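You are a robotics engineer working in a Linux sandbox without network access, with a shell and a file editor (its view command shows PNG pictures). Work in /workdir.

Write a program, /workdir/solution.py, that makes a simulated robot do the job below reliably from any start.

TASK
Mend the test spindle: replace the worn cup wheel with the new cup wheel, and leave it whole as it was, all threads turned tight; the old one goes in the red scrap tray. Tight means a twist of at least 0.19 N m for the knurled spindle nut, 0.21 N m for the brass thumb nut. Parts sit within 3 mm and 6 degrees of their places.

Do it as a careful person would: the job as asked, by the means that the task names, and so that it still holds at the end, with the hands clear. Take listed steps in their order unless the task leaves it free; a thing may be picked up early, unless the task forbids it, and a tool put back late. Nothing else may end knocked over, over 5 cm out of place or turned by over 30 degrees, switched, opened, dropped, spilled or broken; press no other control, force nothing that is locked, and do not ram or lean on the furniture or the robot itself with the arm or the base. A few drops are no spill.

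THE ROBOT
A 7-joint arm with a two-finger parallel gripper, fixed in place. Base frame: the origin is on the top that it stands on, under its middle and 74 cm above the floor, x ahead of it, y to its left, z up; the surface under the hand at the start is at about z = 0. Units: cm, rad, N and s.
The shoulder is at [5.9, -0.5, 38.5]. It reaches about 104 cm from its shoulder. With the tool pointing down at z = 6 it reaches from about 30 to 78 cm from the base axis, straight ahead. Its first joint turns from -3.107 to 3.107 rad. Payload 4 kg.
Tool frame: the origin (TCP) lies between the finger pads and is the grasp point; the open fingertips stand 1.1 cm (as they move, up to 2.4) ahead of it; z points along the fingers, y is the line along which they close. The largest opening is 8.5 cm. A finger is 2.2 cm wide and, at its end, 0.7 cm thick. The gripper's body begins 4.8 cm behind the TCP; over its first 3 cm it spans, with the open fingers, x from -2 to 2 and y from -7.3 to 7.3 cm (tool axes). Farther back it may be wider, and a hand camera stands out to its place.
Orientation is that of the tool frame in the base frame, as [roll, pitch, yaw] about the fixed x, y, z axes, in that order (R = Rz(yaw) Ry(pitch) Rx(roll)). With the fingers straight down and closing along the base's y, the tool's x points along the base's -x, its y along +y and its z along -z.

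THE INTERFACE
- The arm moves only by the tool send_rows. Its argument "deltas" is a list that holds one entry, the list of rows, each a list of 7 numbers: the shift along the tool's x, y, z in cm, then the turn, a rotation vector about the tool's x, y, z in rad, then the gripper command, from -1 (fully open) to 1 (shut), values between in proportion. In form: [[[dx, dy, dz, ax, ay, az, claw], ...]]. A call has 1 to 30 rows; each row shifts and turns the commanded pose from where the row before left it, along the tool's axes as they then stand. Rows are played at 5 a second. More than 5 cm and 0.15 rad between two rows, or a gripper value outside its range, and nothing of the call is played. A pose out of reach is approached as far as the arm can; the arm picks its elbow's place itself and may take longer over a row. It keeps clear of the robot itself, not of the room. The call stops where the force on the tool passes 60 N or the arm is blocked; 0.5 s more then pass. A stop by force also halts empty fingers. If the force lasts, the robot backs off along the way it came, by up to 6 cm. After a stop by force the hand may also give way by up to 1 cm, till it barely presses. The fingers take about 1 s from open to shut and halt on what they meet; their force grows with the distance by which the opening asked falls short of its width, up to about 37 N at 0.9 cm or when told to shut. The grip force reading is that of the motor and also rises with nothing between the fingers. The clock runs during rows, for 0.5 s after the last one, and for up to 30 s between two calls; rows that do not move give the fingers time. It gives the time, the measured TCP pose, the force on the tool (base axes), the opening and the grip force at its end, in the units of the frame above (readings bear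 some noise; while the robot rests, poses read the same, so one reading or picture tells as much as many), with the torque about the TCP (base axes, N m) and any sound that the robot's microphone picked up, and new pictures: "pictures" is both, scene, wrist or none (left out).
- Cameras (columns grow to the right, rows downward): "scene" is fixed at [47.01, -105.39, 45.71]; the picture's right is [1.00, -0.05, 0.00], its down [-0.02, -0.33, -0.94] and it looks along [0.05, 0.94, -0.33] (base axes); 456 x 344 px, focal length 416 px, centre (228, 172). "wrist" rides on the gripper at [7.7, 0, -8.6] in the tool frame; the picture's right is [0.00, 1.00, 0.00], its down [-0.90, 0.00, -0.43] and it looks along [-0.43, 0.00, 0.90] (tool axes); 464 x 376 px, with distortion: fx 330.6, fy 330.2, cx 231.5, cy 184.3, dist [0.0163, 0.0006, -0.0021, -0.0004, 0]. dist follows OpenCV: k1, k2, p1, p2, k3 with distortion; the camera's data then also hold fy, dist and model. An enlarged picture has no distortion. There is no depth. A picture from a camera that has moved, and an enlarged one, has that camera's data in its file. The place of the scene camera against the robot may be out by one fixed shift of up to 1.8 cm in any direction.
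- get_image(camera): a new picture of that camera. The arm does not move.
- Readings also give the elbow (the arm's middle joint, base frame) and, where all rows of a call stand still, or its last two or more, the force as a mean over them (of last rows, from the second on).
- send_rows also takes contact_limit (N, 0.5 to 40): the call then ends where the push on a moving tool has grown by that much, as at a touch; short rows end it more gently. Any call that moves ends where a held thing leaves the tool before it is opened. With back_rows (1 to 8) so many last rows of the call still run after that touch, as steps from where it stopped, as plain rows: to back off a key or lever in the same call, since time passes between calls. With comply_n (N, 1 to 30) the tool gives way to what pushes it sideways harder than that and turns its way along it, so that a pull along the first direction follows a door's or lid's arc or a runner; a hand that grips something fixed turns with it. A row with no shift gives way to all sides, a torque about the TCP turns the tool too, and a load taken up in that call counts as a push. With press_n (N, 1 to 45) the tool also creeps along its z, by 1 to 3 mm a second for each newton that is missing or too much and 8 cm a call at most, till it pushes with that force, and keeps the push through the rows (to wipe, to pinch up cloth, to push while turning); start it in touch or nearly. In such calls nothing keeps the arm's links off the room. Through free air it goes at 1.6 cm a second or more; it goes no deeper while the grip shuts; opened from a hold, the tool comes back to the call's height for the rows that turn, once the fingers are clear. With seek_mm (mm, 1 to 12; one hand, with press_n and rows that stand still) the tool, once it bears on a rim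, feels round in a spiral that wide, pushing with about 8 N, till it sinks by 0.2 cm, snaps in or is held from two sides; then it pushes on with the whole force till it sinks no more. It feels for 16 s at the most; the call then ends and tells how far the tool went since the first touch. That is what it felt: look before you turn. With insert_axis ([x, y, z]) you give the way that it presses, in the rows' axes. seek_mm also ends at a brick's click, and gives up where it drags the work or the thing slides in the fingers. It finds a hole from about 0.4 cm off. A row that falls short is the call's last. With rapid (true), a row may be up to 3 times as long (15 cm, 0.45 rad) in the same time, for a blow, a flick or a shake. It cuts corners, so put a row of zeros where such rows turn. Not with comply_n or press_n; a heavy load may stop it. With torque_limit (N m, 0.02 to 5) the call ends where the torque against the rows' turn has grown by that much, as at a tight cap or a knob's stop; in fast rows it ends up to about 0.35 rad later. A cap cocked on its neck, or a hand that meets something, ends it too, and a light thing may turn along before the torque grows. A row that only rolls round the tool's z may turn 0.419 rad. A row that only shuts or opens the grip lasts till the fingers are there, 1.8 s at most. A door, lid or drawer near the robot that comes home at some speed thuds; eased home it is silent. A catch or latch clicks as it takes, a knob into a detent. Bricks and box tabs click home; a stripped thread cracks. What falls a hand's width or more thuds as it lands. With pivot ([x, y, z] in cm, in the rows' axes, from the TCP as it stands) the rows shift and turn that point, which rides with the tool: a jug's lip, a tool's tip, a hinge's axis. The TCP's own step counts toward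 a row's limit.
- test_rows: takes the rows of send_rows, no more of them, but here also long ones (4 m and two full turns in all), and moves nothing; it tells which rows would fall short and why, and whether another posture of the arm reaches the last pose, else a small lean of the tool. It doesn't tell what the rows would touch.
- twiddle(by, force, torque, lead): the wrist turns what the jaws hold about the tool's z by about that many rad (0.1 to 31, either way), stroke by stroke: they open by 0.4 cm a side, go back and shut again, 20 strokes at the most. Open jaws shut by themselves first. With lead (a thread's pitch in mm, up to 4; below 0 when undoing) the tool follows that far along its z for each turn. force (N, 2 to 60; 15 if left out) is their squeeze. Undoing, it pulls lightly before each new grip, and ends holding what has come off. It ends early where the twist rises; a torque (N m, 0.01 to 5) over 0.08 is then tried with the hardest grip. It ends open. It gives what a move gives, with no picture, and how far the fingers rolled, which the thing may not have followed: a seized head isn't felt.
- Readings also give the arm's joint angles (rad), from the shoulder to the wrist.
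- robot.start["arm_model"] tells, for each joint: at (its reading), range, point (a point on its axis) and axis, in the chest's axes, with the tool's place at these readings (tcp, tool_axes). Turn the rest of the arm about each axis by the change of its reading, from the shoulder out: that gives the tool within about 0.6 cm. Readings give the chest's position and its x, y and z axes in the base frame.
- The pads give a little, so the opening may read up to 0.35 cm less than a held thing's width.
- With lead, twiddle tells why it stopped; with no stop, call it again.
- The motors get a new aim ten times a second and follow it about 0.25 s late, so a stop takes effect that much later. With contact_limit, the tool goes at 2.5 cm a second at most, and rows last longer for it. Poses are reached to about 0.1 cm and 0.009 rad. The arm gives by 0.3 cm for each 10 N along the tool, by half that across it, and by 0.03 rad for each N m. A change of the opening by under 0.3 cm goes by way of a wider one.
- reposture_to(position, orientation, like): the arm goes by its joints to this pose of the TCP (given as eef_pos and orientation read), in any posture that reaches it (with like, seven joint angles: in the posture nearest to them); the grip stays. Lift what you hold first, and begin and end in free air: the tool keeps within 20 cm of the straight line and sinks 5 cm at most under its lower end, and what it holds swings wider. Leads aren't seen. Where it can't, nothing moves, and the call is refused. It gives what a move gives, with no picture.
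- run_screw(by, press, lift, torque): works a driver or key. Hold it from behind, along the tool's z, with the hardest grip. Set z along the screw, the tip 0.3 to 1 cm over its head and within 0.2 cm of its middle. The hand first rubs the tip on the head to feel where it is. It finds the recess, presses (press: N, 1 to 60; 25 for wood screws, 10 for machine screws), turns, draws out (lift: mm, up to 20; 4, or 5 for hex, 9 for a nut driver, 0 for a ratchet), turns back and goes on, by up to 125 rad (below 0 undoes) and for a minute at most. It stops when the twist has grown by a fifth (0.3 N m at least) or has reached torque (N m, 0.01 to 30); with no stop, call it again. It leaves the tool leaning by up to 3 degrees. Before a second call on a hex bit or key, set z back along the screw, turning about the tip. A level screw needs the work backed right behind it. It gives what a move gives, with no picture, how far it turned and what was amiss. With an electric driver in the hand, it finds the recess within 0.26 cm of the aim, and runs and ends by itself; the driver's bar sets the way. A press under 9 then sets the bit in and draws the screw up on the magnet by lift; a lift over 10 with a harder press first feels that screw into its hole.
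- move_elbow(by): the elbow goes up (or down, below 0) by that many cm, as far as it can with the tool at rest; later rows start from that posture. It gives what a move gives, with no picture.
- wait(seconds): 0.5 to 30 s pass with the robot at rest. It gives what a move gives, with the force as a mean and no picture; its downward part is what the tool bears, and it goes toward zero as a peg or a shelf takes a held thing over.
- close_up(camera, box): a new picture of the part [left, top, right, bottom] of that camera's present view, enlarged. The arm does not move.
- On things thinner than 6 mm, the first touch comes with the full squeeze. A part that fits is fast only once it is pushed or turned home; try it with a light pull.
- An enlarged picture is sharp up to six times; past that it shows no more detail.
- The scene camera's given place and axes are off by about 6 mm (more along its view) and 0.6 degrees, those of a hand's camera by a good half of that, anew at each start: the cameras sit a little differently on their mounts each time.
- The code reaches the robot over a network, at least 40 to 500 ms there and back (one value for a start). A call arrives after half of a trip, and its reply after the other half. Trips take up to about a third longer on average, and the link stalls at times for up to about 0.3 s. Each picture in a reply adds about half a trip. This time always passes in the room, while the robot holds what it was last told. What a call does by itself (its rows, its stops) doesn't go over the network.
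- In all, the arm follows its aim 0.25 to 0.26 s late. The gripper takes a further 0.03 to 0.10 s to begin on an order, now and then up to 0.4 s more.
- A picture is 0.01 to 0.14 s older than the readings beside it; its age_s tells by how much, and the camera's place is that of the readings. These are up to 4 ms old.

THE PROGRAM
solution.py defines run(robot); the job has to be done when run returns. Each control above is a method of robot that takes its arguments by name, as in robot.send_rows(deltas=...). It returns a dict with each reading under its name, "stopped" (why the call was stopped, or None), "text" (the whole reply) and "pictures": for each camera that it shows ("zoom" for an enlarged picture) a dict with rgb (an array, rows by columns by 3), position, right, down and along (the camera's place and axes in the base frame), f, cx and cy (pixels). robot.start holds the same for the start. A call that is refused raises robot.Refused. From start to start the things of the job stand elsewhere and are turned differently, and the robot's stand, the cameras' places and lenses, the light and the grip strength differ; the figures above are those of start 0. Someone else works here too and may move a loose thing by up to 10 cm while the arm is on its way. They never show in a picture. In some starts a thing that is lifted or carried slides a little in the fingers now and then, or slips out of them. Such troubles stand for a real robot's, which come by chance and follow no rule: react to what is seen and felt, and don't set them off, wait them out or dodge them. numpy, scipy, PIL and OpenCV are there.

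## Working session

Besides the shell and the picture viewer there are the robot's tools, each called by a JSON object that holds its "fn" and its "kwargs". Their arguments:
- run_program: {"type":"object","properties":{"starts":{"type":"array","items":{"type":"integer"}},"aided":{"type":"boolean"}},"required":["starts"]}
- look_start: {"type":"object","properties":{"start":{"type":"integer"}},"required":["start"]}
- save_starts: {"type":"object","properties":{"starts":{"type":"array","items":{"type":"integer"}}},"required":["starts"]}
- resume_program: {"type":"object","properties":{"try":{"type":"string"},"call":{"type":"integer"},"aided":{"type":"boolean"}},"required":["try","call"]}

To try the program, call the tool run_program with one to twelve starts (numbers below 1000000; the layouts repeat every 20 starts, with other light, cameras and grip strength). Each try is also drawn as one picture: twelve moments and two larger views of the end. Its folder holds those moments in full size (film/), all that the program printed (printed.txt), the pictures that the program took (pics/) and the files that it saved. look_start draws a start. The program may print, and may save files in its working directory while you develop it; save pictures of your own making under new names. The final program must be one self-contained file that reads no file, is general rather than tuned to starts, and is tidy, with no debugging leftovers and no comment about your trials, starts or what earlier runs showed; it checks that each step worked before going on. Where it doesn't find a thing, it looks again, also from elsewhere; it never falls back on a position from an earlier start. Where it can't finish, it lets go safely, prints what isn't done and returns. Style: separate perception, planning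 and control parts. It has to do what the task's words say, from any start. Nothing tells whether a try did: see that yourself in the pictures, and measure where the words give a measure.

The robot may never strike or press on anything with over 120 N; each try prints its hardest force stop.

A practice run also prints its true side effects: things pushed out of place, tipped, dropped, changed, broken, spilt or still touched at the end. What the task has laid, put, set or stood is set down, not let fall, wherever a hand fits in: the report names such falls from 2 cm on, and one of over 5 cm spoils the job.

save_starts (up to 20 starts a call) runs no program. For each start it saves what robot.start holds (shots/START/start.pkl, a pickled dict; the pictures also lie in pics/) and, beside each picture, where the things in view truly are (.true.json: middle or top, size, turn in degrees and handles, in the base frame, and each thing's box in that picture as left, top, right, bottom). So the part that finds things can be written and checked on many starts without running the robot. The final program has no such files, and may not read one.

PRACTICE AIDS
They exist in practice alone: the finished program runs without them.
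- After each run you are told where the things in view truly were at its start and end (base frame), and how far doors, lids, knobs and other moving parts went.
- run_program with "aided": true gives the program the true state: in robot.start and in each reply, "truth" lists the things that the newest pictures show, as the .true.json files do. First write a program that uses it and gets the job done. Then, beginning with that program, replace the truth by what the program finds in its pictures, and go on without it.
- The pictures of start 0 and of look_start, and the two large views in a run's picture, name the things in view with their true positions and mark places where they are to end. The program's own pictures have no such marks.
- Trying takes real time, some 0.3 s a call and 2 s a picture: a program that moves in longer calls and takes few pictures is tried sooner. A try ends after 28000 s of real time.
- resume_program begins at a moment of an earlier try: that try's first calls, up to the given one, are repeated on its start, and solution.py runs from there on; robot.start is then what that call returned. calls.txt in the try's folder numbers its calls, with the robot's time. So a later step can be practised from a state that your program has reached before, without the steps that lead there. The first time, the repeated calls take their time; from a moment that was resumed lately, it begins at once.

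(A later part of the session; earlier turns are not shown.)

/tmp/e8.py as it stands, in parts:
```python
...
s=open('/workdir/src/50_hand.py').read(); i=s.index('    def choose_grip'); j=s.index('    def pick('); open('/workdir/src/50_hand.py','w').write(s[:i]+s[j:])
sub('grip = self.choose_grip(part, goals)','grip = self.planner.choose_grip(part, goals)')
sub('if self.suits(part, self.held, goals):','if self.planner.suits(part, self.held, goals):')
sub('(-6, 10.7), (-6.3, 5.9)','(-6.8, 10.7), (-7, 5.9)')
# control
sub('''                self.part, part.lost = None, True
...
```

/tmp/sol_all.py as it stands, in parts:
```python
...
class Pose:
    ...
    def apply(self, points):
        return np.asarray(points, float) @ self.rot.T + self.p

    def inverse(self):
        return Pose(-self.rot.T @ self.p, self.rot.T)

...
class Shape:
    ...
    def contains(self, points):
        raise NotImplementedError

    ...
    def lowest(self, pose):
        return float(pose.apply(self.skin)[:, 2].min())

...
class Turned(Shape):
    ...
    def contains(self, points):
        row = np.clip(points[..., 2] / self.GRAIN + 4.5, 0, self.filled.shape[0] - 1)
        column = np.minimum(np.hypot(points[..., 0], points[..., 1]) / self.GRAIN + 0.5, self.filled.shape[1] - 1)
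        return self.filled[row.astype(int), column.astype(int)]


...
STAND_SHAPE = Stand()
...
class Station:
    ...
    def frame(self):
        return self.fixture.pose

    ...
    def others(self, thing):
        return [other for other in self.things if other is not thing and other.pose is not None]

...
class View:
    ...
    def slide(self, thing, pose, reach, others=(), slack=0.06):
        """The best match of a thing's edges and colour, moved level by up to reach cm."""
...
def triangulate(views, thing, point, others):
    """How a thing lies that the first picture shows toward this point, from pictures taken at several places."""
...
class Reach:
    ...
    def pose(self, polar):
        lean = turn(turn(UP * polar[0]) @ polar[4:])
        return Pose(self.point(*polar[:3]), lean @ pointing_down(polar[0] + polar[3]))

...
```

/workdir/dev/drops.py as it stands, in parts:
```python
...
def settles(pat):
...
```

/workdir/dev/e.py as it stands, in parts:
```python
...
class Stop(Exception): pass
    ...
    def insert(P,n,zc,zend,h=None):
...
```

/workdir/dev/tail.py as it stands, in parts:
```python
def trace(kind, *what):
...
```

```bash
cd /workdir && cat src/30_plan.py src/40_arm.py
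```

```text
# =============================================================================
# Planning: reach, free room, grips and routes
# =============================================================================

class Reach:
    """Where the arm can put its tool, and ways there that keep its joints in range."""

    UPPER_ARM, FOREARM, HAND = 42.1, 31.4, 31.0
    LONGEST, NEAREST, BEND, ROLL = 71.8, 25.0, 1.8, 2.45

    def __init__(self, start):
        joints = np.array(start["arm_model"]["point"]) + start["chest position"]
        self.shoulder = at(joints[0], joints[1, 2])

    def bearing(self, point):
        return float(np.arctan2(point[1] - self.shoulder[1], point[0] - self.shoulder[0]))

    def distance(self, point):
        return flat_distance(point, self.shoulder)

    def point(self, bearing, distance, z):
        return at(self.shoulder + distance * unit(bearing), z)

    def polar(self, pose, wrist=0.0):
        """A tool pose as bearing, distance, height, roll against the bearing (near the wrist's angle), and lean."""
        bearing, lean = self.bearing(pose.p), swing(-UP, pose.axis)
        roll = wrist + wrap(Pose(pose.p, lean.T @ pose.rot).heading - bearing - wrist)
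        return np.r_[bearing, self.distance(pose.p), pose.p[2], roll, turn(-UP * bearing) @ rotvec_of(lean)]

    def pose(self, polar):
        lean = turn(turn(UP * polar[0]) @ polar[4:])
        return Pose(self.point(*polar[:3]), lean @ pointing_down(polar[0] + polar[3]))

    def arc(self, start, end, wrist):
        """Poses from start to end that go round the robot and never wind the wrist through its stop."""
        a, b = self.polar(start, wrist), self.polar(end)
        count = int(max(np.linalg.norm(end.p - start.p) / 2.0,
                        (abs(b[0] + b[3] - a[0] - a[3]) + np.linalg.norm(b[4:] - a[4:])) / 0.135)) + 1
        return [self.pose(polar) for polar in np.linspace(a, b, count + 1)]

    def drawn_in(self, pose):
        """The pose, or the one nearer to the robot that the stretched arm just reaches."""
        wrist = pose.p - self.HAND * pose.axis
        limit = np.sqrt(self.LONGEST ** 2 - (wrist[2] - self.shoulder[2]) ** 2)
        return pose.shifted(unit(self.bearing(wrist)) * min(limit - self.distance(wrist), 0))

    def strain(self, pose):
        """Near 0 for an easy pose, and infinite for one that the arm cannot take."""
        wrist, slant = pose.p - self.HAND * pose.axis, np.pi - pose.tilt
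        stretch, near = np.linalg.norm(wrist - self.shoulder), min(self.distance(wrist), self.distance(pose.p) + 7)
        if stretch > self.LONGEST or near < self.NEAREST or slant > 1.2:
            return np.inf
        dip = np.arccos((self.FOREARM ** 2 + stretch ** 2 - self.UPPER_ARM ** 2) / (2 * self.FOREARM * stretch))
        forearm = turn(dip * unit(self.bearing(wrist) + np.pi / 2)) @ (wrist - self.shoulder) / stretch
        roll = abs(self.polar(pose)[3]) + 0.6 * max(slant - 0.3, 0)
        if forearm @ pose.axis < np.cos(self.BEND) or roll > self.ROLL:
            return np.inf
        return (0.15 * roll + 4 * max(roll - 1.9, 0) + 0.3 * max(stretch - 67, 0) + 0.3 * max(34 - near, 0)
                + 3 * slant + 10 * abs(pose.rot[2, 1]))

    def overlook(self, point, z, roll=0.0):
        """A pose at height z from which the hand camera sees the point."""
        bearing, distance = np.clip(self.bearing(point), -1.5, 1.5), self.distance(point)
        stand = np.clip(distance, 34, 68 - z / 4)
        lean = max(np.arctan2(distance - stand, z), 0) * unit(-np.pi / 2)
        return self.pose(np.r_[bearing, stand, z, roll, lean])

    def posture(self, pose):
        """Joint angles with the elbow straight up, near those that reach the pose."""
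        polar = self.polar(pose)
        return [float(polar[0]), 0.45, 0.0, 1.45, 0.0, 1.25, float(polar[3])]


def hand_blocks(gap, shut=None):
    """The hand's half at y > 0 as boxes (low and high corner, tool frame), with what the fingers sweep to shut."""
    tip, inner = fingertip_reach(gap), gap / 2
    finger = [((-side, (shut or gap) / 2, tip - far), (side, inner + thick, tip - near)) for near, far, side, thick in
              ((0, 0.5, 1.1, 0.9), (0.5, 1.7, 1.1, 1.4), (1.7, 3.8, 1.2, 1.9), (3.8, 5, 1.8, 3), (5, 7, 2, 4))]
    knuckles = ((-2.5, 0, -10), (2.5, min(inner + 5, 7.8), -4.5))
    body = ((-4.2, 0, -14), (4.2, 4.2, -7.6))
    plug_and_camera = ((-5.8, 0, -14), (10.2, 2.2, -7.6))
    wrist = [((-5.2, 0, -17), (8, 5.2, -13.5)), ((-5.2, 0, -24), (5.2, 5.2, -17)), ((-7, 0, -36), (7, 7, -24))]
    return np.array([*finger, knuckles, body, plug_and_camera, *wrist])


def hand_points(gap):
    half = np.vstack([lattice(*(np.linspace(a, b, int((b - a) / 3) + 2) for a, b in block.T))
                      for block in hand_blocks(gap)])
    return np.vstack([half, half * [1, -1, 1]])


LINE_OF_SIGHT = np.array([((4, 0, -7.6), (8, 1, -4.5)), ((2.5, 0, -4.5), (5.5, 1, -1.5))])


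def clearances(blocks, tool, points):
    """For each box of the hand, its distance from the nearest of the points; below 0 if that lies inside."""
    local = tool.inverse().apply(points)
    local[:, 1] = abs(local[:, 1])
    local = local[(abs(local[:, 0] - 2) < 12) & (local[:, 1] < 10)].T
    return np.maximum(blocks[:, 0, :, None] - local, local - blocks[:, 1, :, None]).max(axis=1).min(axis=1, initial=9)


class Planner:
    """Chooses places, grips and routes from what has been seen of the bench."""

    PAD = 1.5  # how far ahead of the TCP the pads pinch
    CELL, HALF = 0.5, 120.0
    TILTS = (0.0, 0.3, 0.5, 1.62, 1.9, 3.14)  # for setting a part down: to end upright, on its side, or upside down

    def __init__(self, station, reach):
        self.station, self.reach = station, reach
        span = np.arange(-self.HALF, self.HALF + self.CELL / 2, self.CELL)
        self.cells = lattice(span, span, [0.0]).reshape(len(span), len(span), 3)
        self.bare = np.zeros(self.cells.shape[:2], bool)
        self.failed_grips, self.bumps = [], []

    # ---- the map of the bench

    def note_table(self, view):
        """Mark what the picture shows as bare table."""
        seen = view.sample(view.tinted("table"), view.project(self.cells), cv2.INTER_NEAREST)
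        self.bare |= cv2.morphologyEx(seen, cv2.MORPH_OPEN, np.ones((7, 7), np.uint8)).astype(bool)

    def note_under(self, thing):
        """Mark the table under and just round a known thing."""
        covered, points = np.zeros(self.bare.shape, np.uint8), thing.pose.apply(thing.shape.skin)
        cv2.fillConvexPoly(covered, cv2.convexHull(np.int32(np.c_[self._index(points)[::-1]])), 1)
        self.bare |= self._widened(covered).astype(bool)

    def _index(self, points):
        cells = np.clip(np.round((points[..., :2] + self.HALF) / self.CELL), 0, len(self.cells) - 1).astype(int)
        return cells[..., 1], cells[..., 0]

    def _distances(self, point):
        return np.linalg.norm(self.cells - at(point, 0), axis=2)

    @staticmethod
    def _widened(heights):
        return cv2.dilate(heights, cv2.getStructuringElement(cv2.MORPH_ELLIPSE, (9, 9)))

    def ground(self):
        """Heights of the unknown: what was not seen bare counts as low, but as a tall card behind the spindle."""
        behind = self.station.frame.inverse().apply(self.cells)[..., 1]
        return np.float32(np.where(self.bare, 0, np.clip(2.5 * (behind - 13), 2.5, 27)))

    def obstacles(self, without):
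        """Points on all that is known, but for one thing."""
        return np.vstack([thing.pose.apply(thing.shape.skin) for thing in self.station.others(without)])

    def relief(self, without):
        heights, points = self.ground(), self.obstacles(without)
        np.maximum.at(heights, self._index(points), points[:, 2])
        return heights

    def on_bench(self, thing, point):
        """Could the thing lie here, or is this a picture of it on the card?"""
        return self.ground()[self._distances(point) < thing.shape.radius + 2].min(initial=99) < 8

    # ---- routes

    def route(self, across, gap, part=None, held=None):
        """The poses raised clear of everything: a held part stays low, and an empty hand well above loose things."""
        points, relief = hand_points(gap), self._widened(self.relief(part))
        if part:
            points = np.vstack([points, held.apply(part.shape.skin)])
        swept = np.array([pose.at_height(0).apply(points) for pose in across])
        needed = maximum_filter1d((relief[self._index(swept)] - swept[..., 2]).max(axis=1) + 1.6, 3)
        for bump in self.bumps:
            needed = np.maximum(needed, [(bump[2] + 3) * (flat_distance(pose.p, bump) < 6) for pose in across])
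        if part:
            heights = np.minimum(np.maximum.accumulate(needed), np.maximum.accumulate(needed[::-1])[::-1])
        else:
            cruise = max(needed.max(), 15 * (flat_distance(across[0].p, across[-1].p) > 3))
            heights = [max(pose.p[2], cruise) for pose in across]
        return [self.reach.drawn_in(pose.at_height(z)) for pose, z in zip(across, heights)]

    def hood_passage(self):
        """The hood's way from over its pins to the front. Turned half round, it passes low with its open side."""
        return [self.station.frame * Pose([0, y, z]).spun(np.pi)
                for y, z in ((0, self.station.hood.pin_top + 0.7), (0, 10.7), (-6.8, 10.7), (-7, 5.9), (-12.5, 5.9))]

    # ---- grips and places

    def _ranked(self, part, options):
        """The tool poses among (pose, cost) that the arm can take without touching anything, the easiest first."""
        options = [(pose, cost + self.reach.strain(pose)) for pose, cost in options]
        options = [(pose, cost) for pose, cost in options if cost < np.inf]
        if not options:
            return []
        blocks, hand = hand_blocks(part.opening, min(part.pinch.width, 1.7)), hand_points(part.opening)
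        ground, obstacles, rated = self.ground(), self.obstacles(part), []
        for pose, cost in options:
            points = pose.apply(hand)
            sunk = (ground[self._index(points)] - points[:, 2]).max()
            clear = clearances(blocks, pose, obstacles)
            if points[:, 2].min() > -0.1 and sunk < 2.7 and clear.min() > -0.3:
                crowding = 0.7 * np.maximum(np.linspace(1.5, 4.5, len(clear)) - clear, 0).sum()
                blind = 6 * (clearances(LINE_OF_SIGHT, pose, obstacles).min() < 0)
                rated.append((cost + crowding + blind + max(sunk, 0), np.maximum(0.25 - clear, 0).sum(), pose))
        least = min((grazing for _, grazing, _ in rated), default=0)
        return [pose for _, grazing, pose in sorted(rated, key=lambda entry: entry[0] + 20 * entry[1])
                if grazing < least + 0.4]

    def grips(self, part):
        """Tool poses that pinch the part, one for each kind of hold; a square one comes before a slanted one."""
        pose, pinch, holds, options = part.pose, part.pinch, {}, []
        if not part.shape.repeat:
            pose = Pose(pose.p, turn(UP * np.arctan2(pose.axis[1], pose.axis[0])) @ turn([0, pose.tilt, 0]))
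        floor, tips = part.shape.lowest(pose), lattice([-1.1, 1.1], np.array([-0.5, 0.5]) * part.opening, [2.4])
        most = 0 if self.station.on_pin(part) else pinch.leans[1]
        leans = [lean for lean in np.arange(-20, 20) * np.pi / 20 if pinch.leans[0] <= abs(lean) <= most]
        for spin, out, lean in lattice(np.arange(24) * np.pi / 12, np.unique([-pinch.out, pinch.out]), leans):
            grip = Pose(UP * pinch.height, pointing_down(spin, lean)) * Pose([0, out, -self.PAD])
            tool = pose * grip.shifted(UP * max(pinch.height - 0.9 - grip.apply(tips)[:, 2].min(), 0))
            lack = max(floor + 0.25 - tool.apply(tips)[:, 2].min(), 0)
            if lack < 1.3:
                tool = tool.shifted(UP * lack)
                askew = bool(part.shape.repeat) and abs(np.cos(spin)) > 0.1
                failures = sum(np.linalg.norm(tool.apply(tips) - other.apply(tips)) < 3 for other in self.failed_grips)
                options.append((tool, 6 * askew + 8 * (lean != 0) + 4 * lack + 10 * failures))
                holds[tool] = (out, lean, spin * part.shape.repeat)
        firsts = {}
        for tool in self._ranked(part, options):
            firsts.setdefault(holds[tool], tool)
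        return list(firsts.values())

    def choose_grip(self, part, goals):
        """The best grip that can put the part at one of the goals, or else at the best resting place, or None."""
        choices = []
        for part.pinch in part.pinches:
            choices += [(part.pinch, grip) for grip in self.grips(part)]
        for group in chain([goals], self.resting_places(part)):
            for part.pinch, grip in choices:
                if self.suits(part, grip.inverse() * part.pose, group):
                    return grip
        return None

    def suits(self, part, held, goals):
        """Can this hold put the part at one of the goals? On the spindle, it has to be square and free to turn."""
        to_seat = any(goal.p[2] > Fixture.TOP for goal in goals)
        if not goals or to_seat and held.tilt < np.pi - 0.13:
            return False
        if part is self.station.hood and (to_seat or self.station.over_seat(part)):
            if not all(self.placings(part, held, [place]) for place in self.hood_passage()):
                return False
        return bool(self.placings(part, held, goals))

    def placings(self, part, held, goals):
        """Tool poses that put the held part at one of the goals, turned any way if it is round."""
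        spins = [0.0] if part.shape.repeat else np.arange(24) * np.pi / 12
        backs = [Pose(np.zeros(3)).spun(spin) * held.inverse() for spin in spins]
        return self._ranked(part, [(goal * back, 0.3 * rank) for rank, goal in enumerate(goals) for back in backs])

    def free_spots(self, part):
        """Bare places within easy reach and clear of everything else, the handiest first."""
        station = self.station
        near = part.middle
        if part is station.hood:
            near = station.frame.apply([-14, -19, 0])
        elif flat_distance(near, station.frame.p) < 5:
            near = station.frame.apply([0, -8, 0])
        room = cv2.distanceTransform(np.uint8(self._widened(self.relief(part)) <= 0), cv2.DIST_L2, 5) * self.CELL
        spare = np.where(room > 0, room + 1.5, 0) - min(part.shape.radius, Hood.DISC)
        out, behind = self._distances(self.reach.shoulder), station.frame.inverse().apply(self.cells)[..., 1]
        cost = (self._distances(near) + 6 * np.maximum(4.0 - spare, 0) + 3 * np.maximum(abs(out - 50) - 12, 0)
                + 2 * np.maximum(behind - 3, 0))
        cost[(spare < 1) | (out < 33) | (out > 66 + part.pinch.out) | (self.cells[..., 0] < 12)] = np.inf
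        for point in [station.tray.pose.p, *self.bumps]:
            cost[self._distances(point) < Tray.radius] = np.inf
        spots = []
        while len(spots) < 6 and np.isfinite(cost.min()):
            spots.append(self.cells[np.unravel_index(cost.argmin(), cost.shape)])
            cost[self._distances(spots[-1]) < 7] = np.inf
        return spots

    def resting_places(self, part):
        """Groups of poses in which the part can be left on the table, from the best to the worst."""
        spots = self.free_spots(part)
        for tilt in self.TILTS[:1] if part.shape.repeat else self.TILTS:
            for spot in spots:
                if part.shape.repeat:
                    headings = part.pose.levelled().heading + np.array([0, 0.5, -0.5, 1, -1, 1.6, -1.6, 2.3, -2.3, 3])
                else:
                    headings = self.reach.bearing(spot) + np.array([0, 3.1, 0.4, -0.4, 2.7, -2.7] if tilt else [0])
                yield [part.shape.resting(spot, turn(UP * heading) @ turn([tilt, 0, 0])) for heading in headings]

    def tray_goals(self):
        """Places for a wheel in the tray that can be reached from above, past the robot's stand."""
        tray, shifts = self.station.tray.pose, np.linspace(-2.3, 2.3, 5)
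        points = tray.apply(lattice(shifts, shifts, [Tray.FLOOR]))
        lack = np.maximum(WHEEL_SHAPE.radius + 1.8 - STAND_SHAPE.clearance(points), 0)
        order = np.argsort(np.linalg.norm(points - tray.p, axis=1))
        return [Pose(points[i], tray.rot) for i in order if lack[i] < lack.min() + 0.2][:9]



# =============================================================================
# Control: the arm, and the skills built on it
# =============================================================================

class Setback(Exception):
    """Something went amiss that a new look and a new try may put right."""


class Arm:
    """Sends rows, and keeps track of the pose that the robot is aiming at."""

    OPEN = 8.5

    def __init__(self, robot):
        self.robot, self.claw = robot, -1.0
        self._read(robot.start)
        self.aim = self.tool

    def _read(self, reply):
        self.tool = Pose(reply["eef_pos"], Rotation.from_euler("xyz", reply["orientation"]).as_matrix())
        self.force = np.array(reply.get("mean force", reply["force"]), float)
        self.twist, self.gap = reply["moment"][2], reply["finger_gap"]
        self.joints = np.array(reply["joint angles"])
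        self.stopped = reply["stopped"] or ("out of reach" if "out of reach" in reply["text"] else None)
        trace("reply", reply)

    def play(self, steps, still=2, **limits):
        """Play steps (shift and turn, in the tool's axes), then stand still. False if a limit ended them."""
        steps = [*steps, *[np.zeros(6)] * still]
        for first in range(0, len(steps), 30):
            batch = steps[first:first + 30]
            self._read(self.robot.send_rows(deltas=[[[*map(float, step), self.claw] for step in batch]], **limits))
            if self.stopped:
                self.aim = self.tool
                return False
            for step in batch:
                self.aim = self.aim.nudged(step)
        return True

    def follow(self, corners, stride=3.0, still=2, **limits):
        """Go through the poses in straight lines, stride cm to the row."""
        steps, aim = [], self.aim
        for corner in corners:
            off = aim.inverse() * corner
            count = int(max(np.linalg.norm(off.p) / stride, np.linalg.norm(rotvec_of(off.rot)) / 0.14)) + 1
            for left in range(count, 0, -1):
                off = aim.inverse() * corner
                steps.append(np.r_[np.round(off.p / left, 2),
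                                   np.radians(np.round(np.degrees(rotvec_of(off.rot)) / left, 2))])
                aim = aim.nudged(steps[-1])
        return self.play(steps, still, **limits)

    def move(self, *corners, **limits):
        """A move through free air, after which the measured pose trims the aim."""
        if not self.follow(corners, **limits):
            raise Setback(f"a move ended early ({self.stopped.split(';')[0]})")
        off = self.aim.inverse() * self.tool
        self.aim = self.aim.nudged(0.4 * np.r_[off.p, rotvec_of(off.rot)])

    def probe(self, shift, limit, stride=0.12):
        """Go straight on until the push grows by limit N; True if something was met."""
        start = self.aim
        if self.follow([start.shifted(shift)], stride, still=0, contact_limit=limit):
            return False
        self.aim = start.shifted(shift * ((self.tool.p - start.p) @ shift) / (shift @ shift))
        return True

    def roll(self, angle, sink=0.0, stride=0.35, **limits):
        """Turn about the tool's z, clockwise from above, going sink cm along it. False if a limit ended it."""
        count = int(abs(angle) / stride) + 1
        sinks = np.diff(np.round(np.linspace(0, sink, count + 1), 2))
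        step = np.radians(np.round(np.degrees(angle / count), 2))
        return self.play([np.array([0, 0, dz, 0, 0, step]) for dz in sinks], **limits)

    def rest(self):
        """Stand still, and give the mean force on the tool."""
        self.play([], still=3)
        return self.force

    def seek(self):
        """Feel round for a hole under the held thing."""
        self.play([], still=3, press_n=8, seek_mm=4)
        self.aim = self.tool

    def set_gap(self, gap):
        claw = float(np.clip(1 - 2 * gap / self.OPEN, -1, 1))
        if claw != self.claw:
            self.claw = claw
            self.play([], still=2)

    def reposture(self, pose, like):
        """Go to the pose in a posture like this one; False if the robot finds no way."""
        try:
            self._read(self.robot.reposture_to(position=pose.p.tolist(), like=like,
                                               orientation=Rotation.from_matrix(pose.rot).as_euler("xyz").tolist()))
        except self.robot.Refused:
            return False
        self.aim = self.tool if self.stopped else pose
        return not self.stopped
```

```bash
cd /workdir && cat src/50_hand.py src/60_job.py
```

```text
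class Hand:
    """Skills: finding, taking, carrying, setting down, fitting and screwing parts."""

    STROKE = 4.2
    OVERLOOK = 36.0

    def __init__(self, robot):
        self.station, self.arm, self.reach = Station(), Arm(robot), Reach(robot.start)
        self.eyes, self.planner = Eyes(robot, self.arm, self.station), Planner(self.station, self.reach)
        self.part = self.held = None

    # ---- moving about

    @property
    def winding(self):
        return self.reach.polar(self.arm.aim, self.arm.joints[6])[3]

    def carry(self, *poses):
        """Take the held part slowly through these poses of the tool; at a touch, stop and lift it clear."""
        try:
            self.arm.move(*poses, contact_limit=8)
        except Setback:
            self.mind_grip()
            self.planner.bumps.append(self.arm.tool.p)
            self.arm.probe(1.5 * UP, 20, stride=0.45)
            raise
        finally:
            self.mind_grip()

    def travel(self, pose):
        """Go up, across and down to a pose in free air."""
        arm = self.arm
        route = self.planner.route(self.reach.arc(arm.aim, pose, self.winding), arm.gap, self.part, self.held)
        if self.part:
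            self.carry(*route, pose)
        else:
            arm.move(route[0], *route)
            if np.linalg.norm(route[-1].p - pose.p) > 0.05:
                arm.move(pose, contact_limit=10)

    def steer(self, places):
        """Bring the held part to each of these poses in turn, by a straight way and a turn about its axis."""
        for place in places:
            self.check_grip()
            back = self.held.inverse()
            angle = self.winding - self.reach.polar(place * back)[3]
            turns = np.linspace(angle, 0, 25) if abs(angle) > 1 else [0]
            self.carry(*(place.spun(left) * back for left in turns))

    def overlook(self, point, z=OVERLOOK, roll=0.0):
        """Hold the open hand high over a point."""
        self.travel(self.reach.overlook(point, z, roll))
        self.arm.set_gap(Arm.OPEN)

    def back_off(self, distance):
        self.arm.follow([self.reach.drawn_in(self.arm.aim * Pose([0, 0, -distance]))], 1.5, contact_limit=15)

    # ---- finding

    def search(self, thing):
        """Look for a thing where it was, where the fixed camera shows it, and then all around."""
        def viewpoints():
            if thing.pose:
                yield thing.middle
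            yield from self.eyes.hints(thing)
            centre, radius = (thing.middle, 20) if thing.pose else (self.station.frame.p, 30)
            yield from ring(radius, 0, 6, centre)[0]

        tried = []

        def worth_a_look(point):
            return self.planner.on_bench(thing, point) and all(flat_distance(point, other) > 1.5 for other in tried)

        for viewpoint in viewpoints():
            self.overlook(viewpoint)
            view = self.eyes.look()
            self.planner.note_table(view)
            for point in islice(filter(worth_a_look, self.eyes.candidates(thing, view)), 3):
                tried.append(point)
                if self.examine(thing, viewpoint, point):
                    self.planner.note_under(thing)
                    return
        raise Failure(f"the {thing.name} is nowhere to be seen")

    def examine(self, thing, viewpoint, point):
        """Is it the thing that shows at this point from over the viewpoint? Pictures from two more sides tell."""
        self.overlook(viewpoint)
        views = [self.eyes.look(point, 1.3 * thing.shape.radius + 1.5)]
        for roll in (1.3, -1.3):
            self.overlook(point, 27, roll)
            views.append(self.eyes.look(point, 1.3 * thing.shape.radius + 4))
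        return self.eyes.settle(thing, point, views)

    def locate(self, thing):
        if thing.lost or not self.eyes.confirm(thing):
            self.search(thing)

    # ---- holding

    def mind_grip(self):
        """Follow the held part with the tool, and notice if it is gone."""
        part = self.part
        if part:
            part.pose = self.arm.tool * self.held
            if self.arm.gap < part.pinch.width - 0.6:
                self.part, part.lost = None, True
                self.arm.set_gap(part.opening)
                raise Setback(f"the {part.name} slipped out of the fingers")

    def check_grip(self):
        """See how the part lies in the fingers now."""
        self.mind_grip()
        if not self.eyes.confirm(self.part, leeway=(0.15, 0.15, 0.25, 0.02, 0.04, 0.05)):
            raise Setback(f"the {self.part.name} does not lie in the fingers as it should")
        self.held = self.arm.tool.inverse() * self.part.pose

    def close_on(self, part):
        self.arm.set_gap(0)
        if not -0.45 < self.arm.gap - part.pinch.width < 0.19:
            self.arm.set_gap(part.opening)
            raise Setback(f"the fingers did not shut on the {part.name}")

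    def take_hold(self, part):
        self.part, self.held = part, self.arm.tool.inverse() * part.pose
        self.check_grip()

    def let_go(self):
        self.mind_grip()
        part, self.part = self.part, None
        self.arm.set_gap(part.opening)

    def reach_for(self, part, grip):
        """Bring the open fingers round the part, after a last look at it from close by."""
        arm, before = self.arm, part.pose
        self.travel(self.reach.drawn_in(grip * Pose([0, 0, -4.5])))
        arm.set_gap(part.opening)
        part.lost = not self.eyes.confirm(part)
        if part.lost or np.linalg.norm(part.middle - before.apply(part.shape.middle)) > 0.6:
            raise Setback(f"the {part.name} is not where it was seen")
        if not self.station.on_pin(part):
            grip = part.pose * before.inverse() * grip
        arm.move(grip * Pose([0, 0, -3.0]))
        if arm.probe(3.0 * grip.axis, 6, stride=0.5) and np.linalg.norm(arm.tool.p - grip.p) > 0.4:
            raise Setback(f"the fingers met something on their way to the {part.name}")

    def pick(self, part, goals=()):
        """Take the part, from its pin or wherever it lies, if possible with a hold that suits the goals."""
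        if part.lost:
            self.search(part)
        if part.thread and self.station.on_pin(part):
            self.unscrew(part)
        else:
            grip = self.planner.choose_grip(part, goals)
            if grip is None:
                self.make_room(part)
                raise Setback(f"the {part.name} was hemmed in")
            self.planner.failed_grips.append(grip)
            self.reach_for(part, grip)
            self.close_on(part)
            self.take_hold(part)
            self.planner.failed_grips.clear()
        rise = part.pin_top + 0.6 - part.pose.p[2] if self.station.on_pin(part) else 1.0
        caught = self.arm.probe(UP * rise, 20, stride=0.45)
        self.mind_grip()
        if caught:
            raise Setback(f"the {part.name} caught as it was lifted")

    def make_room(self, part):
        """Move a loose part that keeps the fingers from this one."""
        for other in self.station.others(part):
            close = flat_distance(other.middle, part.middle) < other.shape.radius + part.shape.radius + 1.5
            if close and isinstance(other, Part) and other.pose.p[2] < 0.2:
                self.pick(other)
                self.park()
                return
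        raise Failure(f"the fingers cannot get at the {part.name}")

    def fetch(self, part, goals):
        """Take the part with a hold that suits the goals, setting it down in between where that takes a new grip."""
        for _ in range(5):
            self.pick(part, goals)
            if self.planner.suits(part, self.held, goals):
                return
            self.park()
        raise Failure(f"no fitting hold on the {part.name} was found")

    # ---- putting

    def lower(self, floor):
        """Let the held part sink until it stands at this height, or on whatever lies between."""
        part = self.part
        for _ in range(5):
            before = part.shape.lowest(part.pose)
            touched = self.arm.probe(UP * (floor - 0.8 - before), 2.5)
            self.mind_grip()
            if not touched:
                break
            if not floor + 0.15 < part.shape.lowest(part.pose) < before - 0.05:
                return
        raise Setback(f"nothing bore the {part.name} where it was to stand")

    def set_down(self, tool):
        """Lower the held part until it stands, let go of it, and see where it is."""
        part, goal = self.part, tool * self.held
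        self.travel(tool.shifted(UP * 1.6))
        self.lower(part.shape.lowest(goal))
        self.let_go()
        self.back_off(5.0)
        part.lost = goal.tilt > 0.1
        self.locate(part)

    def park(self):
        """Leave the held part on a free place of the table, upright if this hold allows."""
        part = self.part
        for goals in self.planner.resting_places(part):
            placings = self.planner.placings(part, self.held, goals)
            if placings:
                self.set_down(placings[0])
                return
        raise Failure(f"there is no free place for the {part.name}")

    def slip_on(self, part):
        """Lower the held part over its pin, to its seat or to the start of its thread."""
        arm = self.arm
        goal = self.station.seat(part).shifted(UP * (part.thread.length if part.thread else 0))
        above = UP * (part.pin_top + 0.5 - goal.p[2])
        tool = self.planner.placings(part, self.held, [goal])[0]
        goal = tool * self.held
        if part is self.station.hood:
            *passage, entry = self.planner.hood_passage()
            if not self.station.over_seat(part):
                self.travel(entry * self.held.inverse())
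                self.steer([entry, *reversed(passage)])
            self.steer([goal.at_height(passage[0].p[2])])
        else:
            self.travel(tool.shifted(above + UP))
        for _ in range(3):
            self.check_grip()
            arm.move((goal * self.held.inverse()).shifted(above))
            arm.move((goal * self.held.inverse()).shifted(above - 0.15 * UP))
            free = arm.force
            for _ in range(6):
                self.mind_grip()
                arm.probe(UP * (goal.p[2] - 0.4 - part.pose.p[2]), 4)
                push = at(arm.rest() - free, 0)
                self.check_grip()
                if part.pose.p[2] < goal.p[2] + 0.25:
                    return
                if np.linalg.norm(push) > 0.7:
                    arm.follow([arm.aim.shifted(0.06 * push / np.linalg.norm(push) + 0.1 * UP)])
                else:
                    arm.seek()
            arm.probe(UP * max(part.pin_top + 1.0 - part.pose.p[2], 0.5), 20, stride=0.45)
        raise Setback(f"the {part.name} would not go over its pin")

    # ---- screwing

    def regrip(self, nut, way, z):
        """Open, wind the wrist back for a stroke that way, and shut on the nut, whose foot is at height z."""
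        arm = self.arm
        arm.set_gap(nut.opening)
        arm.roll(self.winding - way * self.STROKE / 2, stride=0.4, still=0)
        arm.move(Pose(at(self.station.seat(nut).p, z + nut.pinch.height + Planner.PAD), pointing_down(arm.aim.heading)))
        self.close_on(nut)

    def unscrew(self, nut):
        """Turn the nut back until a light pull lifts it."""
        arm, seat, thread = self.arm, self.station.seat(nut), nut.thread
        grip_height = nut.pinch.height + Planner.PAD
        self.reach_for(nut, Pose(at(seat.p, nut.pose.p[2] + grip_height), pointing_down(self.reach.bearing(seat.p))))
        z, lead = max(nut.pose.p[2], seat.p[2]), thread.pitch * self.STROKE / (2 * np.pi)
        for _ in range(16):
            self.regrip(nut, -1, z)
            arm.roll(-self.STROKE, -lead)
            z = min(z + lead, seat.p[2] + thread.length)
            if z > seat.p[2] + thread.length - thread.pitch and not arm.probe(0.6 * UP, 6, stride=0.1):
                nut.pose = Pose(arm.tool.p - UP * grip_height)
                self.take_hold(nut)
                return
        raise Setback(f"the {nut.name} did not come off")

    def screw_on(self, nut):
        """Run the nut down its thread and turn it tight."""
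        arm, seat, thread = self.arm, self.station.seat(nut), nut.thread
        z, lead = seat.p[2] + thread.length, thread.pitch * self.STROKE / (2 * np.pi)
        for stroke in range(16):
            self.regrip(nut, 1, z)
            if stroke < 2:
                arm.follow([arm.aim.shifted(-0.06 * UP)], still=0)
            if not arm.roll(self.STROKE, lead, stride=0.3, torque_limit=0.12) and self.tighten(thread.twist):
                arm.set_gap(nut.opening)
                nut.pose = seat
                return
            z = max(z - lead, seat.p[2] + lead)
        arm.set_gap(nut.opening)
        raise Setback(f"the {nut.name} did not come tight")

    def tighten(self, twist):
        """Turn on in small steps until the nut resists with well over this twist."""
        felt = [0.0]
        while len(felt) < 40 and self.winding > -2.6:
            self.arm.roll(0.025)
            felt.append(self.arm.twist)
            if np.mean(felt[-2:]) > twist + 0.1:
                return True
            if len(felt) > 10 and max(felt[-6:]) < 0.08:
                break
        return False


# =============================================================================
# The job
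# =============================================================================

class Job:
    """The steps of the repair; each checks its own result and is tried anew after a setback."""

    TRIES = 10

    def __init__(self, robot):
        self.hand = Hand(robot)
        self.station, self.eyes, self.planner = self.hand.station, self.hand.eyes, self.hand.planner

    def steps(self):
        station = self.station
        stack = [station.brass, station.hood, station.knurled, station.flange]
        return [("find the spindle", self.find_spindle),
                ("find the scrap tray", partial(self.hand.search, station.tray)),
                ("find the new cup wheel", partial(self.hand.search, station.new)),
                *[(f"take off the {part.name}", partial(self.take_off, part)) for part in stack],
                ("lay the worn cup wheel in the scrap tray", self.scrap),
                *[(f"fit the {part.name}", partial(self.fit, part)) for part in [station.new, *reversed(stack)]],
                ("check the spindle and clear the hand", self.finish)]

    def attempt(self, step):
        self.planner.bumps.clear()
        for _ in range(self.TRIES):
            try:
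                return step()
            except Setback as setback:
                print(f"Trying again: {setback}.")
                self.free_hand()
        raise Failure("it went amiss too often")

    def free_hand(self):
        """Set down whatever is held, and draw the fingers back."""
        hand = self.hand
        for _ in range(3):
            if hand.part and not self.station.on_pin(hand.part):
                with suppress(Setback, Failure):
                    hand.park()
        if hand.part:
            hand.arm.probe(-UP * (hand.part.shape.lowest(hand.part.pose) + 1), 3, stride=0.3)
            with suppress(Setback):
                hand.let_go()
        hand.back_off(5.0)

    def find_spindle(self):
        """Find the spindle, then measure it and the hand camera against each other from several sides."""
        hand, eyes, station, reach = self.hand, self.eyes, self.station, self.hand.reach
        scene = eyes.scene()
        self.planner.note_table(scene)
        patches = sorted(scene.patches("yellow", 11.5), key=lambda patch: -patch[0])
        hints = [middle for area, middle in patches if area > 15 and 25 < reach.distance(middle) < 75]
        eyes.marks.clear()
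        for point in [*hints, *(reach.point(bearing, 52, 0) for bearing in (0, -0.5, 0.5, -1, 1))]:
            pose = reach.overlook(point, Hand.OVERLOOK)
            if hand.arm.reposture(pose, reach.posture(pose)):
                eyes.balance(self.planner.cells[::3, ::3][self.planner.bare[::3, ::3]])
                if eyes.spot_spindle():
                    break
        else:
            raise Failure("the spindle is nowhere to be seen")
        sights = [(station.hood, 1.5, 24, 1.7), (station.hood, 1.5, 27, 0), (station.hood, 1.0, 24, -1.7),
                  (station.brass, 0.5, 19, -1.6), (station.brass, 0.5, 21, 0), (station.brass, 0.5, 19, 1.6)]
        seen = 0
        for part, leeway, z, roll in sights:
            station.hood.pose = station.seat(station.hood)
            hand.overlook(station.seat(part).p, z, roll)
            seen += eyes.calibrate(part, leeway)
        if seen < len(sights) - 1:
            raise Setback("the spindle could not be measured")
        for part in (station.brass, station.hood, station.knurled, station.flange, station.worn):
            part.pose = station.seat(part)
        self.planner.note_under(station.fixture)
        hand.overlook(station.frame.apply([0, -14, 0]))
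        self.planner.note_table(eyes.look())

    def take_off(self, part):
        self.hand.pick(part)
        if part is self.station.hood and self.station.over_seat(part):
            self.hand.steer(self.planner.hood_passage())
        self.hand.park()

    def scrap(self):
        hand, station, planner = self.hand, self.station, self.planner
        worn, tray = station.worn, station.tray
        hand.overlook(tray.middle)
        hand.locate(tray)
        if worn.lost:
            hand.search(worn)
        if not (worn.pose.tilt > 3 and station.in_tray(worn)):
            hand.fetch(worn, planner.tray_goals())
            hand.set_down(planner.placings(worn, hand.held, planner.tray_goals())[0])
            hand.overlook(tray.middle)
            hand.locate(tray)
        if not station.in_tray(worn):
            raise Setback("the worn cup wheel does not lie in the tray")

    def fit(self, part):
        hand, station = self.hand, self.station
        hand.fetch(part, [station.seat(part)])
        hand.slip_on(part)
        hand.let_go()
        if part.thread:
            hand.screw_on(part)
        hand.back_off(5.0)
        hand.locate(part)
        if not station.seated(part):
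            raise Setback(f"the {part.name} is not on its seat")

    def finish(self):
        station = self.station
        self.hand.overlook(station.frame.p)
        for part in (station.hood, station.brass):
            if not self.eyes.confirm(part, 0.5):
                raise Failure(f"the {part.name} does not seem to be on its seat")


def run(robot):
    job = Job(robot)
    steps = job.steps()
    for done, (_, step) in enumerate(steps):
        try:
            trace("step", steps[done][0])
            job.attempt(step)
        except (Failure, robot.Refused) as reason:
            with suppress(Failure, robot.Refused):
                job.free_hand()
            print(f"Stopped: {reason}. Not done: {'; '.join(name for name, _ in steps[done:])}.")
            return
    print("Done: the new cup wheel is fitted, both nuts are tight, and the worn wheel lies in the scrap tray.")
```

```bash
cd /workdir && cat dev/build.py dev/x_drop.py dev/l.sh dev/s.sh dev/ed.py dev/drops.py dev/t17.py dev/t18.py; ls; ls runs 2>/dev/null | tail
```

```text
import sys,glob,re
src=''.join(open(f).read() for f in sorted(glob.glob('/workdir/src/*.py')))
if 'final' in sys.argv: src=re.sub(r'(?m)^ *trace\(.*\n','',src)
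else:
    src+=open('/workdir/dev/tail.py').read()
    for f in sys.argv[1:]: src+=open(f).read()
    src+='\n\n_run = run\n\n\ndef run(robot):\n    try:\n        _run(_Count(robot))\n    except Exception:\n        import traceback\n        print(traceback.format_exc())\n    print(" " * 3000)\n'
open('/workdir/solution.py','w').write(src); compile(src,'s','exec'); print(len(src.split('\n')),'lines')


# ---- development only: let parts fall during carries
_rng = np.random.default_rng()
_carry, _settle = Hand.carry, Eyes.settle
_count = {}
CHANCE = {"brass thumb nut": 0.5, "wheel hood": 0.0, "knurled spindle nut": 0.5, "wheel flange": 0.5, "worn cup wheel": 0.4, "new cup wheel": 0.4}


def _true(robot, name):
    for cam in ("wrist", "scene"):
        for t in robot.get_image(camera=cam).get("truth", []):
            if t["name"] == name: return t


def _drop_carry(self, *poses):
    part, arm = self.part, self.arm
    way = [arm.aim, *poses]
    legs = [(k, np.linalg.norm(b.p - a.p)) for k, (a, b) in enumerate(zip(way, way[1:])) if max(part.shape.lowest(a * self.held), part.shape.lowest(b * self.held)) > 5.5]
    if sum(l for _, l in legs) < 3 or _count.get(part.name, 0) >= 1 or _rng.random() > CHANCE[part.name]:
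        return _carry(self, *poses)
    _count[part.name] = _count.get(part.name, 0) + 1
    w = np.array([l for _, l in legs]); k = legs[_rng.choice(len(legs), p=w / w.sum())][0]
    arm.follow(way[1:k + 1] + [way[k].shifted(_rng.random() * (way[k + 1].p - way[k].p))], stride=1.5)
    self.mind_grip()
    start = self.station.frame.inverse().apply(part.pose.p)
    arm.set_gap(part.pinch.width + 0.5)
    arm.set_gap(0)
    print("## DROP", part.name, "local", start.round(1), "call", _N[0])
    self.mind_grip()
    return _carry(self, *poses[k:])


_calls = [0]


def _told_settle(self, thing, point, views):
    import pickle
    _calls[0] += 1
    before = {x.name: (x.pose.p, x.pose.rot) for x in self.station.things if x.pose}
    ok = _settle(self, thing, point, views)
    if thing.name in before:
        t = _true(self.robot, thing.name)
        for v in views: v._maps = {}
        pickle.dump(dict(name=thing.name, truth=t, point=point, frame=(self.station.frame.p, self.station.frame.rot), poses=before,
                         views=[{k: (x.p, x.rot) if isinstance(x, Pose) else np.uint8(x) if k == "rgb" else x for k, x in v.__dict__.items() if k != "gradients"} for v in views]), open(f"settle{_calls[0]}.pkl", "wb"))
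        if t: print("## LANDED", _calls[0], thing.name, self.station.frame.inverse().apply(t["centre"]).round(1), "tilt", t["tilt"], *(["err", (thing.middle - t["centre"]).round(1), round(np.degrees(thing.pose.tilt))] if ok else ["NO, off", round(flat_distance(point, t["centre"]))]))
        else: print("## LANDED unseen", ok)
    return ok


Hand.carry, Eyes.settle = _drop_carry, _told_settle
#!/bin/bash
# usage: l.sh NNN [extra-regex]
for d in /workdir/runs/$1*; do echo "== ${d##*/}"; grep -E "Trying|Stopped|Done|Error|heard|## DROP|## LANDED${2:+|$2}" $d/printed.txt | sed -E 's/^([0-9.]+) ([a-z_<]+) .* q [-0-9.]+ [-0-9.]+ /\1 \2 /; s/settle<examine<search[a-z_<]*//; s/^Done.*/Done/; s/ Not done.*//; s/: the force on the tool changed.*/ touch/; s/ +/ /g' | cut -c1-150; done
#!/bin/bash
# usage: s.sh dir t0 t1
awk -v a=$2 -v b=$3 '{ if ($1+0>0) t=$1+0; if (t>=a && t<=b) print }' /workdir/runs/$1/printed.txt | sed -E 's/: the force on the tool changed.*/ touch/; s/ +/ /g; s/, /,/g' | cut -c1-190
import glob
def sub(a,b,n=1):
    hits=[f for f in sorted(glob.glob('/workdir/src/*.py')) if a in open(f).read()]
    total=sum(open(f).read().count(a) for f in hits)
    assert total==n or (n==0 and total), (total,a[:80])
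    for f in hits:
        s=open(f).read(); open(f,'w').write(s.replace(a,b))
def between(a,b,new):
    hits=[f for f in sorted(glob.glob('/workdir/src/*.py')) if a in open(f).read()]; assert len(hits)==1,(hits,a)
    s=open(hits[0]).read(); assert s.count(a)==1,a; i=s.index(a); j=s.index(b,i+1) if b else len(s); open(hits[0],'w').write(s[:i]+new+s[j:])
import pickle,sys,time
sys.path.insert(0,'/workdir/dev')
from data import *
load(globals())
def cases(pat='runs/*/drop*.pkl'):
    for f in sorted(glob.glob('/workdir/'+pat)):
        d=pickle.load(open(f,'rb')); st=Station(); st.fixture.pose=Pose(*d['frame'])
        for t in st.things:
            if t.name in d['poses']: t.pose=Pose(*d['poses'][t.name])
        part=[t for t in st.things if t.name==d['name']][0]
        if d['truth']['centre'][2]<0: continue
        views=[View(p,d['table'],d['mount'],Pose(tp,tr),g) for p,tp,tr,g in d['shots']]
        yield f[14:],d,st,part,views

def settles(pat):
    for f in sorted(glob.glob('/workdir/runs/'+pat),key=lambda f:(f.rsplit('/',1)[0],len(f),f)):
        d=pickle.load(open(f,'rb')); st=Station(); st.fixture.pose=Pose(*d['frame'])
        for t in st.things:
            if t.name in d['poses']: t.pose=Pose(*d['poses'][t.name])
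        part=[t for t in st.things if t.name==d['name']][0]; views=[]
        for x in d['views']:
            v=View.__new__(View); v.__dict__={k:Pose(*y) if isinstance(y,tuple) else y for k,y in x.items()}; v.rgb=np.float32(v.rgb)
            sm=cv2.GaussianBlur(np.log(v.rgb+20),(0,0),1.0); v.gradients=[cv2.Sobel(sm,cv2.CV_32F,*o,scale=0.44)*v.clear[...,None] for o in((1,0),(0,1))]; views.append(v)
        yield f[14:],d,st,part,views
import sys; sys.path.insert(0,'dev')
from drops import *
ims=[]
for pat in sys.argv[1:]:
  for f,d,st,part,V in settles(pat):
    o=st.others(part); s=triangulate(V,part,d['point'],o); c=np.array(d['truth']['centre'])
    print(f,round(s.score,2),[round(v.slide(part,s.pose,0,o).score,2) for v in V],s.pose.apply(part.shape.middle)-c,round(np.degrees(s.pose.tilt)),d['truth']['tilt'])
    ims+=[overlay(v,[(part.shape,s.pose)],sc=0.8,txt=f) for v in V]
sheet(ims,3)
import sys; sys.path.insert(0,'dev')
from drops import *
from scipy.spatial import cKDTree
TINTS['any']=lambda r,b,l:l>-99
for pat in sys.argv[1:]:
  for f,d,st,part,V in settles(pat):
    if not d['truth']: continue
    o=st.others(part); s=triangulate(V,part,d['point'],o); c=np.array(d['truth']['centre'])
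    if s.score<0.55: continue
    tint=part.tint; part.tint='any'; raw=[round(v.slide(part,s.pose,0,o).score,2) for v in V]; fine=[round(v.slide(part,s.pose,0,o,slack=0.01).score,2) for v in V]
    sk=s.pose.apply(part.shape.skin); col=[round(float(v.sample(v.tinted(tint),v.project(sk)).mean()),2) for v in V]
    ob=np.vstack([st.frame.apply(st.body),*(t.pose.apply(t.shape.skin) for t in o)]); ins=part.shape.contains(s.pose.inverse().apply(ob)).sum()
    err=np.linalg.norm(s.pose.apply(part.shape.middle)-c)
    print(f[4:-4].replace('settle',''),part.name[:7],'TRUE ' if err<0.6 else 'false',round(s.score,2),'raw',raw,'fine',np.median(fine),'col',np.median(col),'inside',ins,'low',round(part.shape.lowest(s.pose),1),st.frame.inverse().apply(s.pose.p).round()[:2],flush=True)
dev
pics
runs
shots
solution.py
src
start0
021_start3
021_start8
022_start1
022_start11
022_start15
022_start17
022_start18
022_start5
022_start7
022_start9
```

```bash
cd /workdir && cat dev/tail.py; nproc; cat > dev/t18.py <<'E'
import sys; sys.path.insert(0,'dev')
from drops import *
from multiprocessing import Pool
cv2.setNumThreads(1)
def one(pat):
  for f,d,st,part,V in settles(pat):
    if not d['truth']: continue
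    o=st.others(part); s=triangulate(V,part,d['point'],o); c=np.array(d['truth']['centre'])
    if s.score<0.5: continue
    sc=[round(v.slide(part,s.pose,0,o).score,2) for v in V]; sh=[round(v.trace(part.shape,s.pose,o)[3],1) for v in V]
    ob=np.vstack([t.pose.apply(t.shape.skin) for t in o]); ins=part.shape.contains(s.pose.inverse().apply(ob)).sum()
    sk=s.pose.apply(part.shape.skin); ins2=max(t.shape.contains(t.pose.inverse().apply(sk)).mean() for t in o if t.shape is not STAND_SHAPE)
    err=np.linalg.norm(s.pose.apply(part.shape.middle)-c)
    return ' '.join(map(str,(f[:-4].replace('settle',''),part.name[:7],'TRUE ' if err<0.6 else 'false',round(err,1),round(s.score,2),sc,[float(x) for x in sh],'in',ins,round(ins2,2),'low',round(part.shape.lowest(s.pose),1),'tilt',round(np.degrees(s.pose.tilt)),st.frame.inverse().apply(s.pose.p).round()[:2])))
fs=[f[14:] for pat in sys.argv[1:] for f in sorted(glob.glob('/workdir/runs/'+pat))]
with Pool(4) as p:
    for r in p.imap(one,fs):
        if r: print(r,flush=True)
E
ls runs/*/settle*.pkl | wc -l; time OMP_NUM_THREADS=1 python dev/t18.py '02[0-2]*/settle*.pkl' > /tmp/t18.txt; sort -k3,3 /tmp/t18.txt | grep -vE "TRUE +[0-9.]+ (0\.9|1\.0)" | cut -c1-150; grep -c TRUE /tmp/t18.txt
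```

```text
def trace(kind, *what):
    import sys, time
    np.set_printoptions(suppress=True, precision=2, linewidth=200)
    f = sys._getframe(1); names = []
    while f and len(names) < 6:
        names.append(f.f_code.co_name); f = f.f_back
    where = "<".join(n for n in names if n not in ("_read", "play", "follow", "attempt", "run", "<module>"))[:44]
    if kind == "reply":
        r = what[0]
        known = ('clock', 'eef_pos', 'orientation', 'force', 'moment', 'finger_gap', 'grip_force', 'joint angles', 'elbow', 'chest', 'joints allow', 'mean force')
        ex = [l[:200] for l in r['text'].split('\n') if not l.startswith(known)]
        print(r['clock'], where, r['eef_pos'], r['orientation'], 'F', r.get('mean force', r['force']), 'M', r['moment'][2], 'gap', r['finger_gap'], 'q', r['joint angles'][2], r['joint angles'][6], *ex)
    elif isinstance(what[-1], Sighting):
        s = what[-1]
        print('  #%d' % _N[0], kind, where, *what[:-1], round(s.score, 2), s.pose.p, 'tilt', round(np.degrees(s.pose.tilt), 1), 'head', round(np.degrees(s.pose.heading), 1))
    else:
        print('##', kind, *what)


_N = [0]


class _Count:
    def __init__(self, robot): self._r = robot
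    def __getattr__(self, k):
        v = getattr(self._r, k)
        if k in ("start", "Refused"): return v
        def f(**a):
            _N[0] += 1
            return v(**a)
        return f
2
86
022_start9/5 knurled TRUE  0.0 0.82 [0.84, 0.81, 0.82] [1.0, 1.0, 1.0] in 0 0.0 low -0.0 tilt 90 [  2. -11.]
021_start14/3 new cup TRUE  0.2 0.82 [0.84, 0.8, 0.82] [1.0, 1.0, 1.0] in 0 0.0 low 0.0 tilt 90 [-38.   8.]
021_start2/10 wheel f false 5.3 0.56 [0.46, 0.65, 0.0] [0.4, 0.5, 0.2] in 0 0.72 low 0.9 tilt 90 [-0. -4.]
021_start2/11 wheel f false 11.8 0.52 [0.0, 0.35, 0.68] [0.3, 0.4, 0.4] in 24 0.26 low 4.0 tilt 94 [3. 1.]
021_start2/12 wheel f TRUE  0.3 0.72 [0.74, 0.78, 0.63] [1.0, 1.0, 1.0] in 0 0.0 low 0.2 tilt 132 [ 3. -9.]
021_start2/15 wheel f false 16.8 0.55 [0.61, 0.6, 0.45] [0.5, 0.8, 0.6] in 7 0.21 low -0.1 tilt 93 [10.  5.]
021_start2/18 wheel f false 3.4 0.7 [0.65, 0.75, 0.0] [0.7, 0.6, 0.3] in 0 0.46 low -0.1 tilt 69 [ 3. -7.]
021_start2/19 wheel f false 16.8 0.53 [0.5, 0.58, 0.51] [0.9, 0.9, 0.6] in 4 0.18 low -0.8 tilt 94 [10.  5.]
021_start2/20 wheel f false 10.0 0.51 [0.61, 0.67, 0.25] [1.0, 1.0, 0.6] in 5 0.11 low -0.5 tilt 90 [10. -4.]
021_start2/23 wheel f false 16.8 0.55 [0.62, 0.68, 0.36] [0.9, 0.9, 0.6] in 6 0.19 low -0.7 tilt 93 [10.  5.]
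021_start2/24 wheel f false 15.8 0.74 [0.75, 0.0, 0.72] [0.5, 0.3, 0.6] in 2 0.56 low 0.1 tilt 88 [0. 7.]
021_start2/28 wheel f false 15.2 0.6 [0.62, 0.51, 0.66] [1.0, 0.8, 1.0] in 5 0.09 low -0.7 tilt 92 [-10.  -4.]
021_start2/29 wheel f false 39.3 0.54 [0.72, 0.57, 0.33] [1.0, 1.0, 1.0] in 0 0.0 low 4.1 tilt 176 [-22.  20.]
021_start2/3 wheel f TRUE  0.1 0.72 [0.78, 0.74, 0.65] [1.0, 1.0, 1.0] in 0 0.0 low 0.0 tilt 132 [ 3. -8.]
021_start2/4 wheel f false 15.4 0.58 [0.0, 0.64, 0.52] [0.0, 0.3, 0.5] in 2 0.67 low 0.3 tilt 72 [2. 5.]
021_start2/5 wheel f TRUE  0.1 0.74 [0.79, 0.74, 0.7] [1.0, 1.0, 1.0] in 0 0.0 low 0.1 tilt 141 [ 3. -8.]
021_start2/6 wheel f false 14.7 0.58 [0.47, 0.57, 0.68] [0.4, 0.4, 0.6] in 25 0.3 low 4.4 tilt 96 [-1.  3.]
021_start2/7 wheel f false 15.5 0.54 [0.0, 0.87, 0.21] [0.2, 0.6, 0.6] in 21 0.26 low 3.8 tilt 72 [0. 4.]
021_start2/8 wheel f TRUE  0.2 0.72 [0.75, 0.69, 0.71] [1.0, 1.0, 1.0] in 0 0.0 low 0.1 tilt 130 [ 3. -9.]
021_start2/9 wheel f TRUE  0.2 0.73 [0.73, 0.76, 0.7] [1.0, 1.0, 1.0] in 0 0.0 low 0.1 tilt 132 [ 3. -9.]
022_start9/10 wheel f false 41.3 0.73 [0.78, 0.0, 0.69] [1.0, 0.1, 1.0] in 0 0.0 low 11.9 tilt 91 [ 8. 28.]
021_start0/3 brass t false 25.6 0.74 [0.63, 0.85, 0.0] [0.6, 0.6, 0.0] in 10 0.57 low 5.9 tilt 97 [2. 4.]
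021_start0/9 brass t TRUE  0.2 0.83 [0.88, 0.81, 0.8] [1.0, 1.0, 1.0] in 0 0.0 low 0.2 tilt 90 [ 10. -15.]
022_start1/4 brass t TRUE  0.2 0.84 [0.89, 0.81, 0.81] [1.0, 1.0, 1.0] in 0 0.0 low 0.0 tilt 90 [  4. -18.]
022_start5/10 brass t false 29.0 0.74 [0.66, 0.81, 0.0] [0.5, 0.6, 0.2] in 12 0.07 low 10.4 tilt 102 [-8.  1.]
022_start5/3 brass t false 25.2 0.58 [0.64, 0.52, 0.57] [0.7, 0.7, 0.7] in 16 0.12 low 11.0 tilt 20 [9. 0.]
022_start5/4 brass t false 25.4 0.6 [0.65, 0.6, 0.55] [0.8, 0.7, 0.8] in 17 0.13 low 11.1 tilt 19 [ 9. -0.]
022_start5/5 brass t false 27.0 0.52 [0.45, 0.56, 0.55] [0.6, 0.7, 0.6] in 23 0.56 low 13.0 tilt 19 [-0. -0.]
022_start5/7 brass t false 19.6 0.51 [0.46, 0.44, 0.64] [1.0, 1.0, 1.0] in 0 0.0 low 4.9 tilt 93 [25. 26.]
022_start5/9 brass t false 29.3 0.57 [0.55, 0.58, 0.57] [0.8, 0.8, 0.6] in 22 0.1 low 11.3 tilt 22 [-8. -0.]
45
real	2m29.450s
user	4m45.491s
sys	0m8.964s
```

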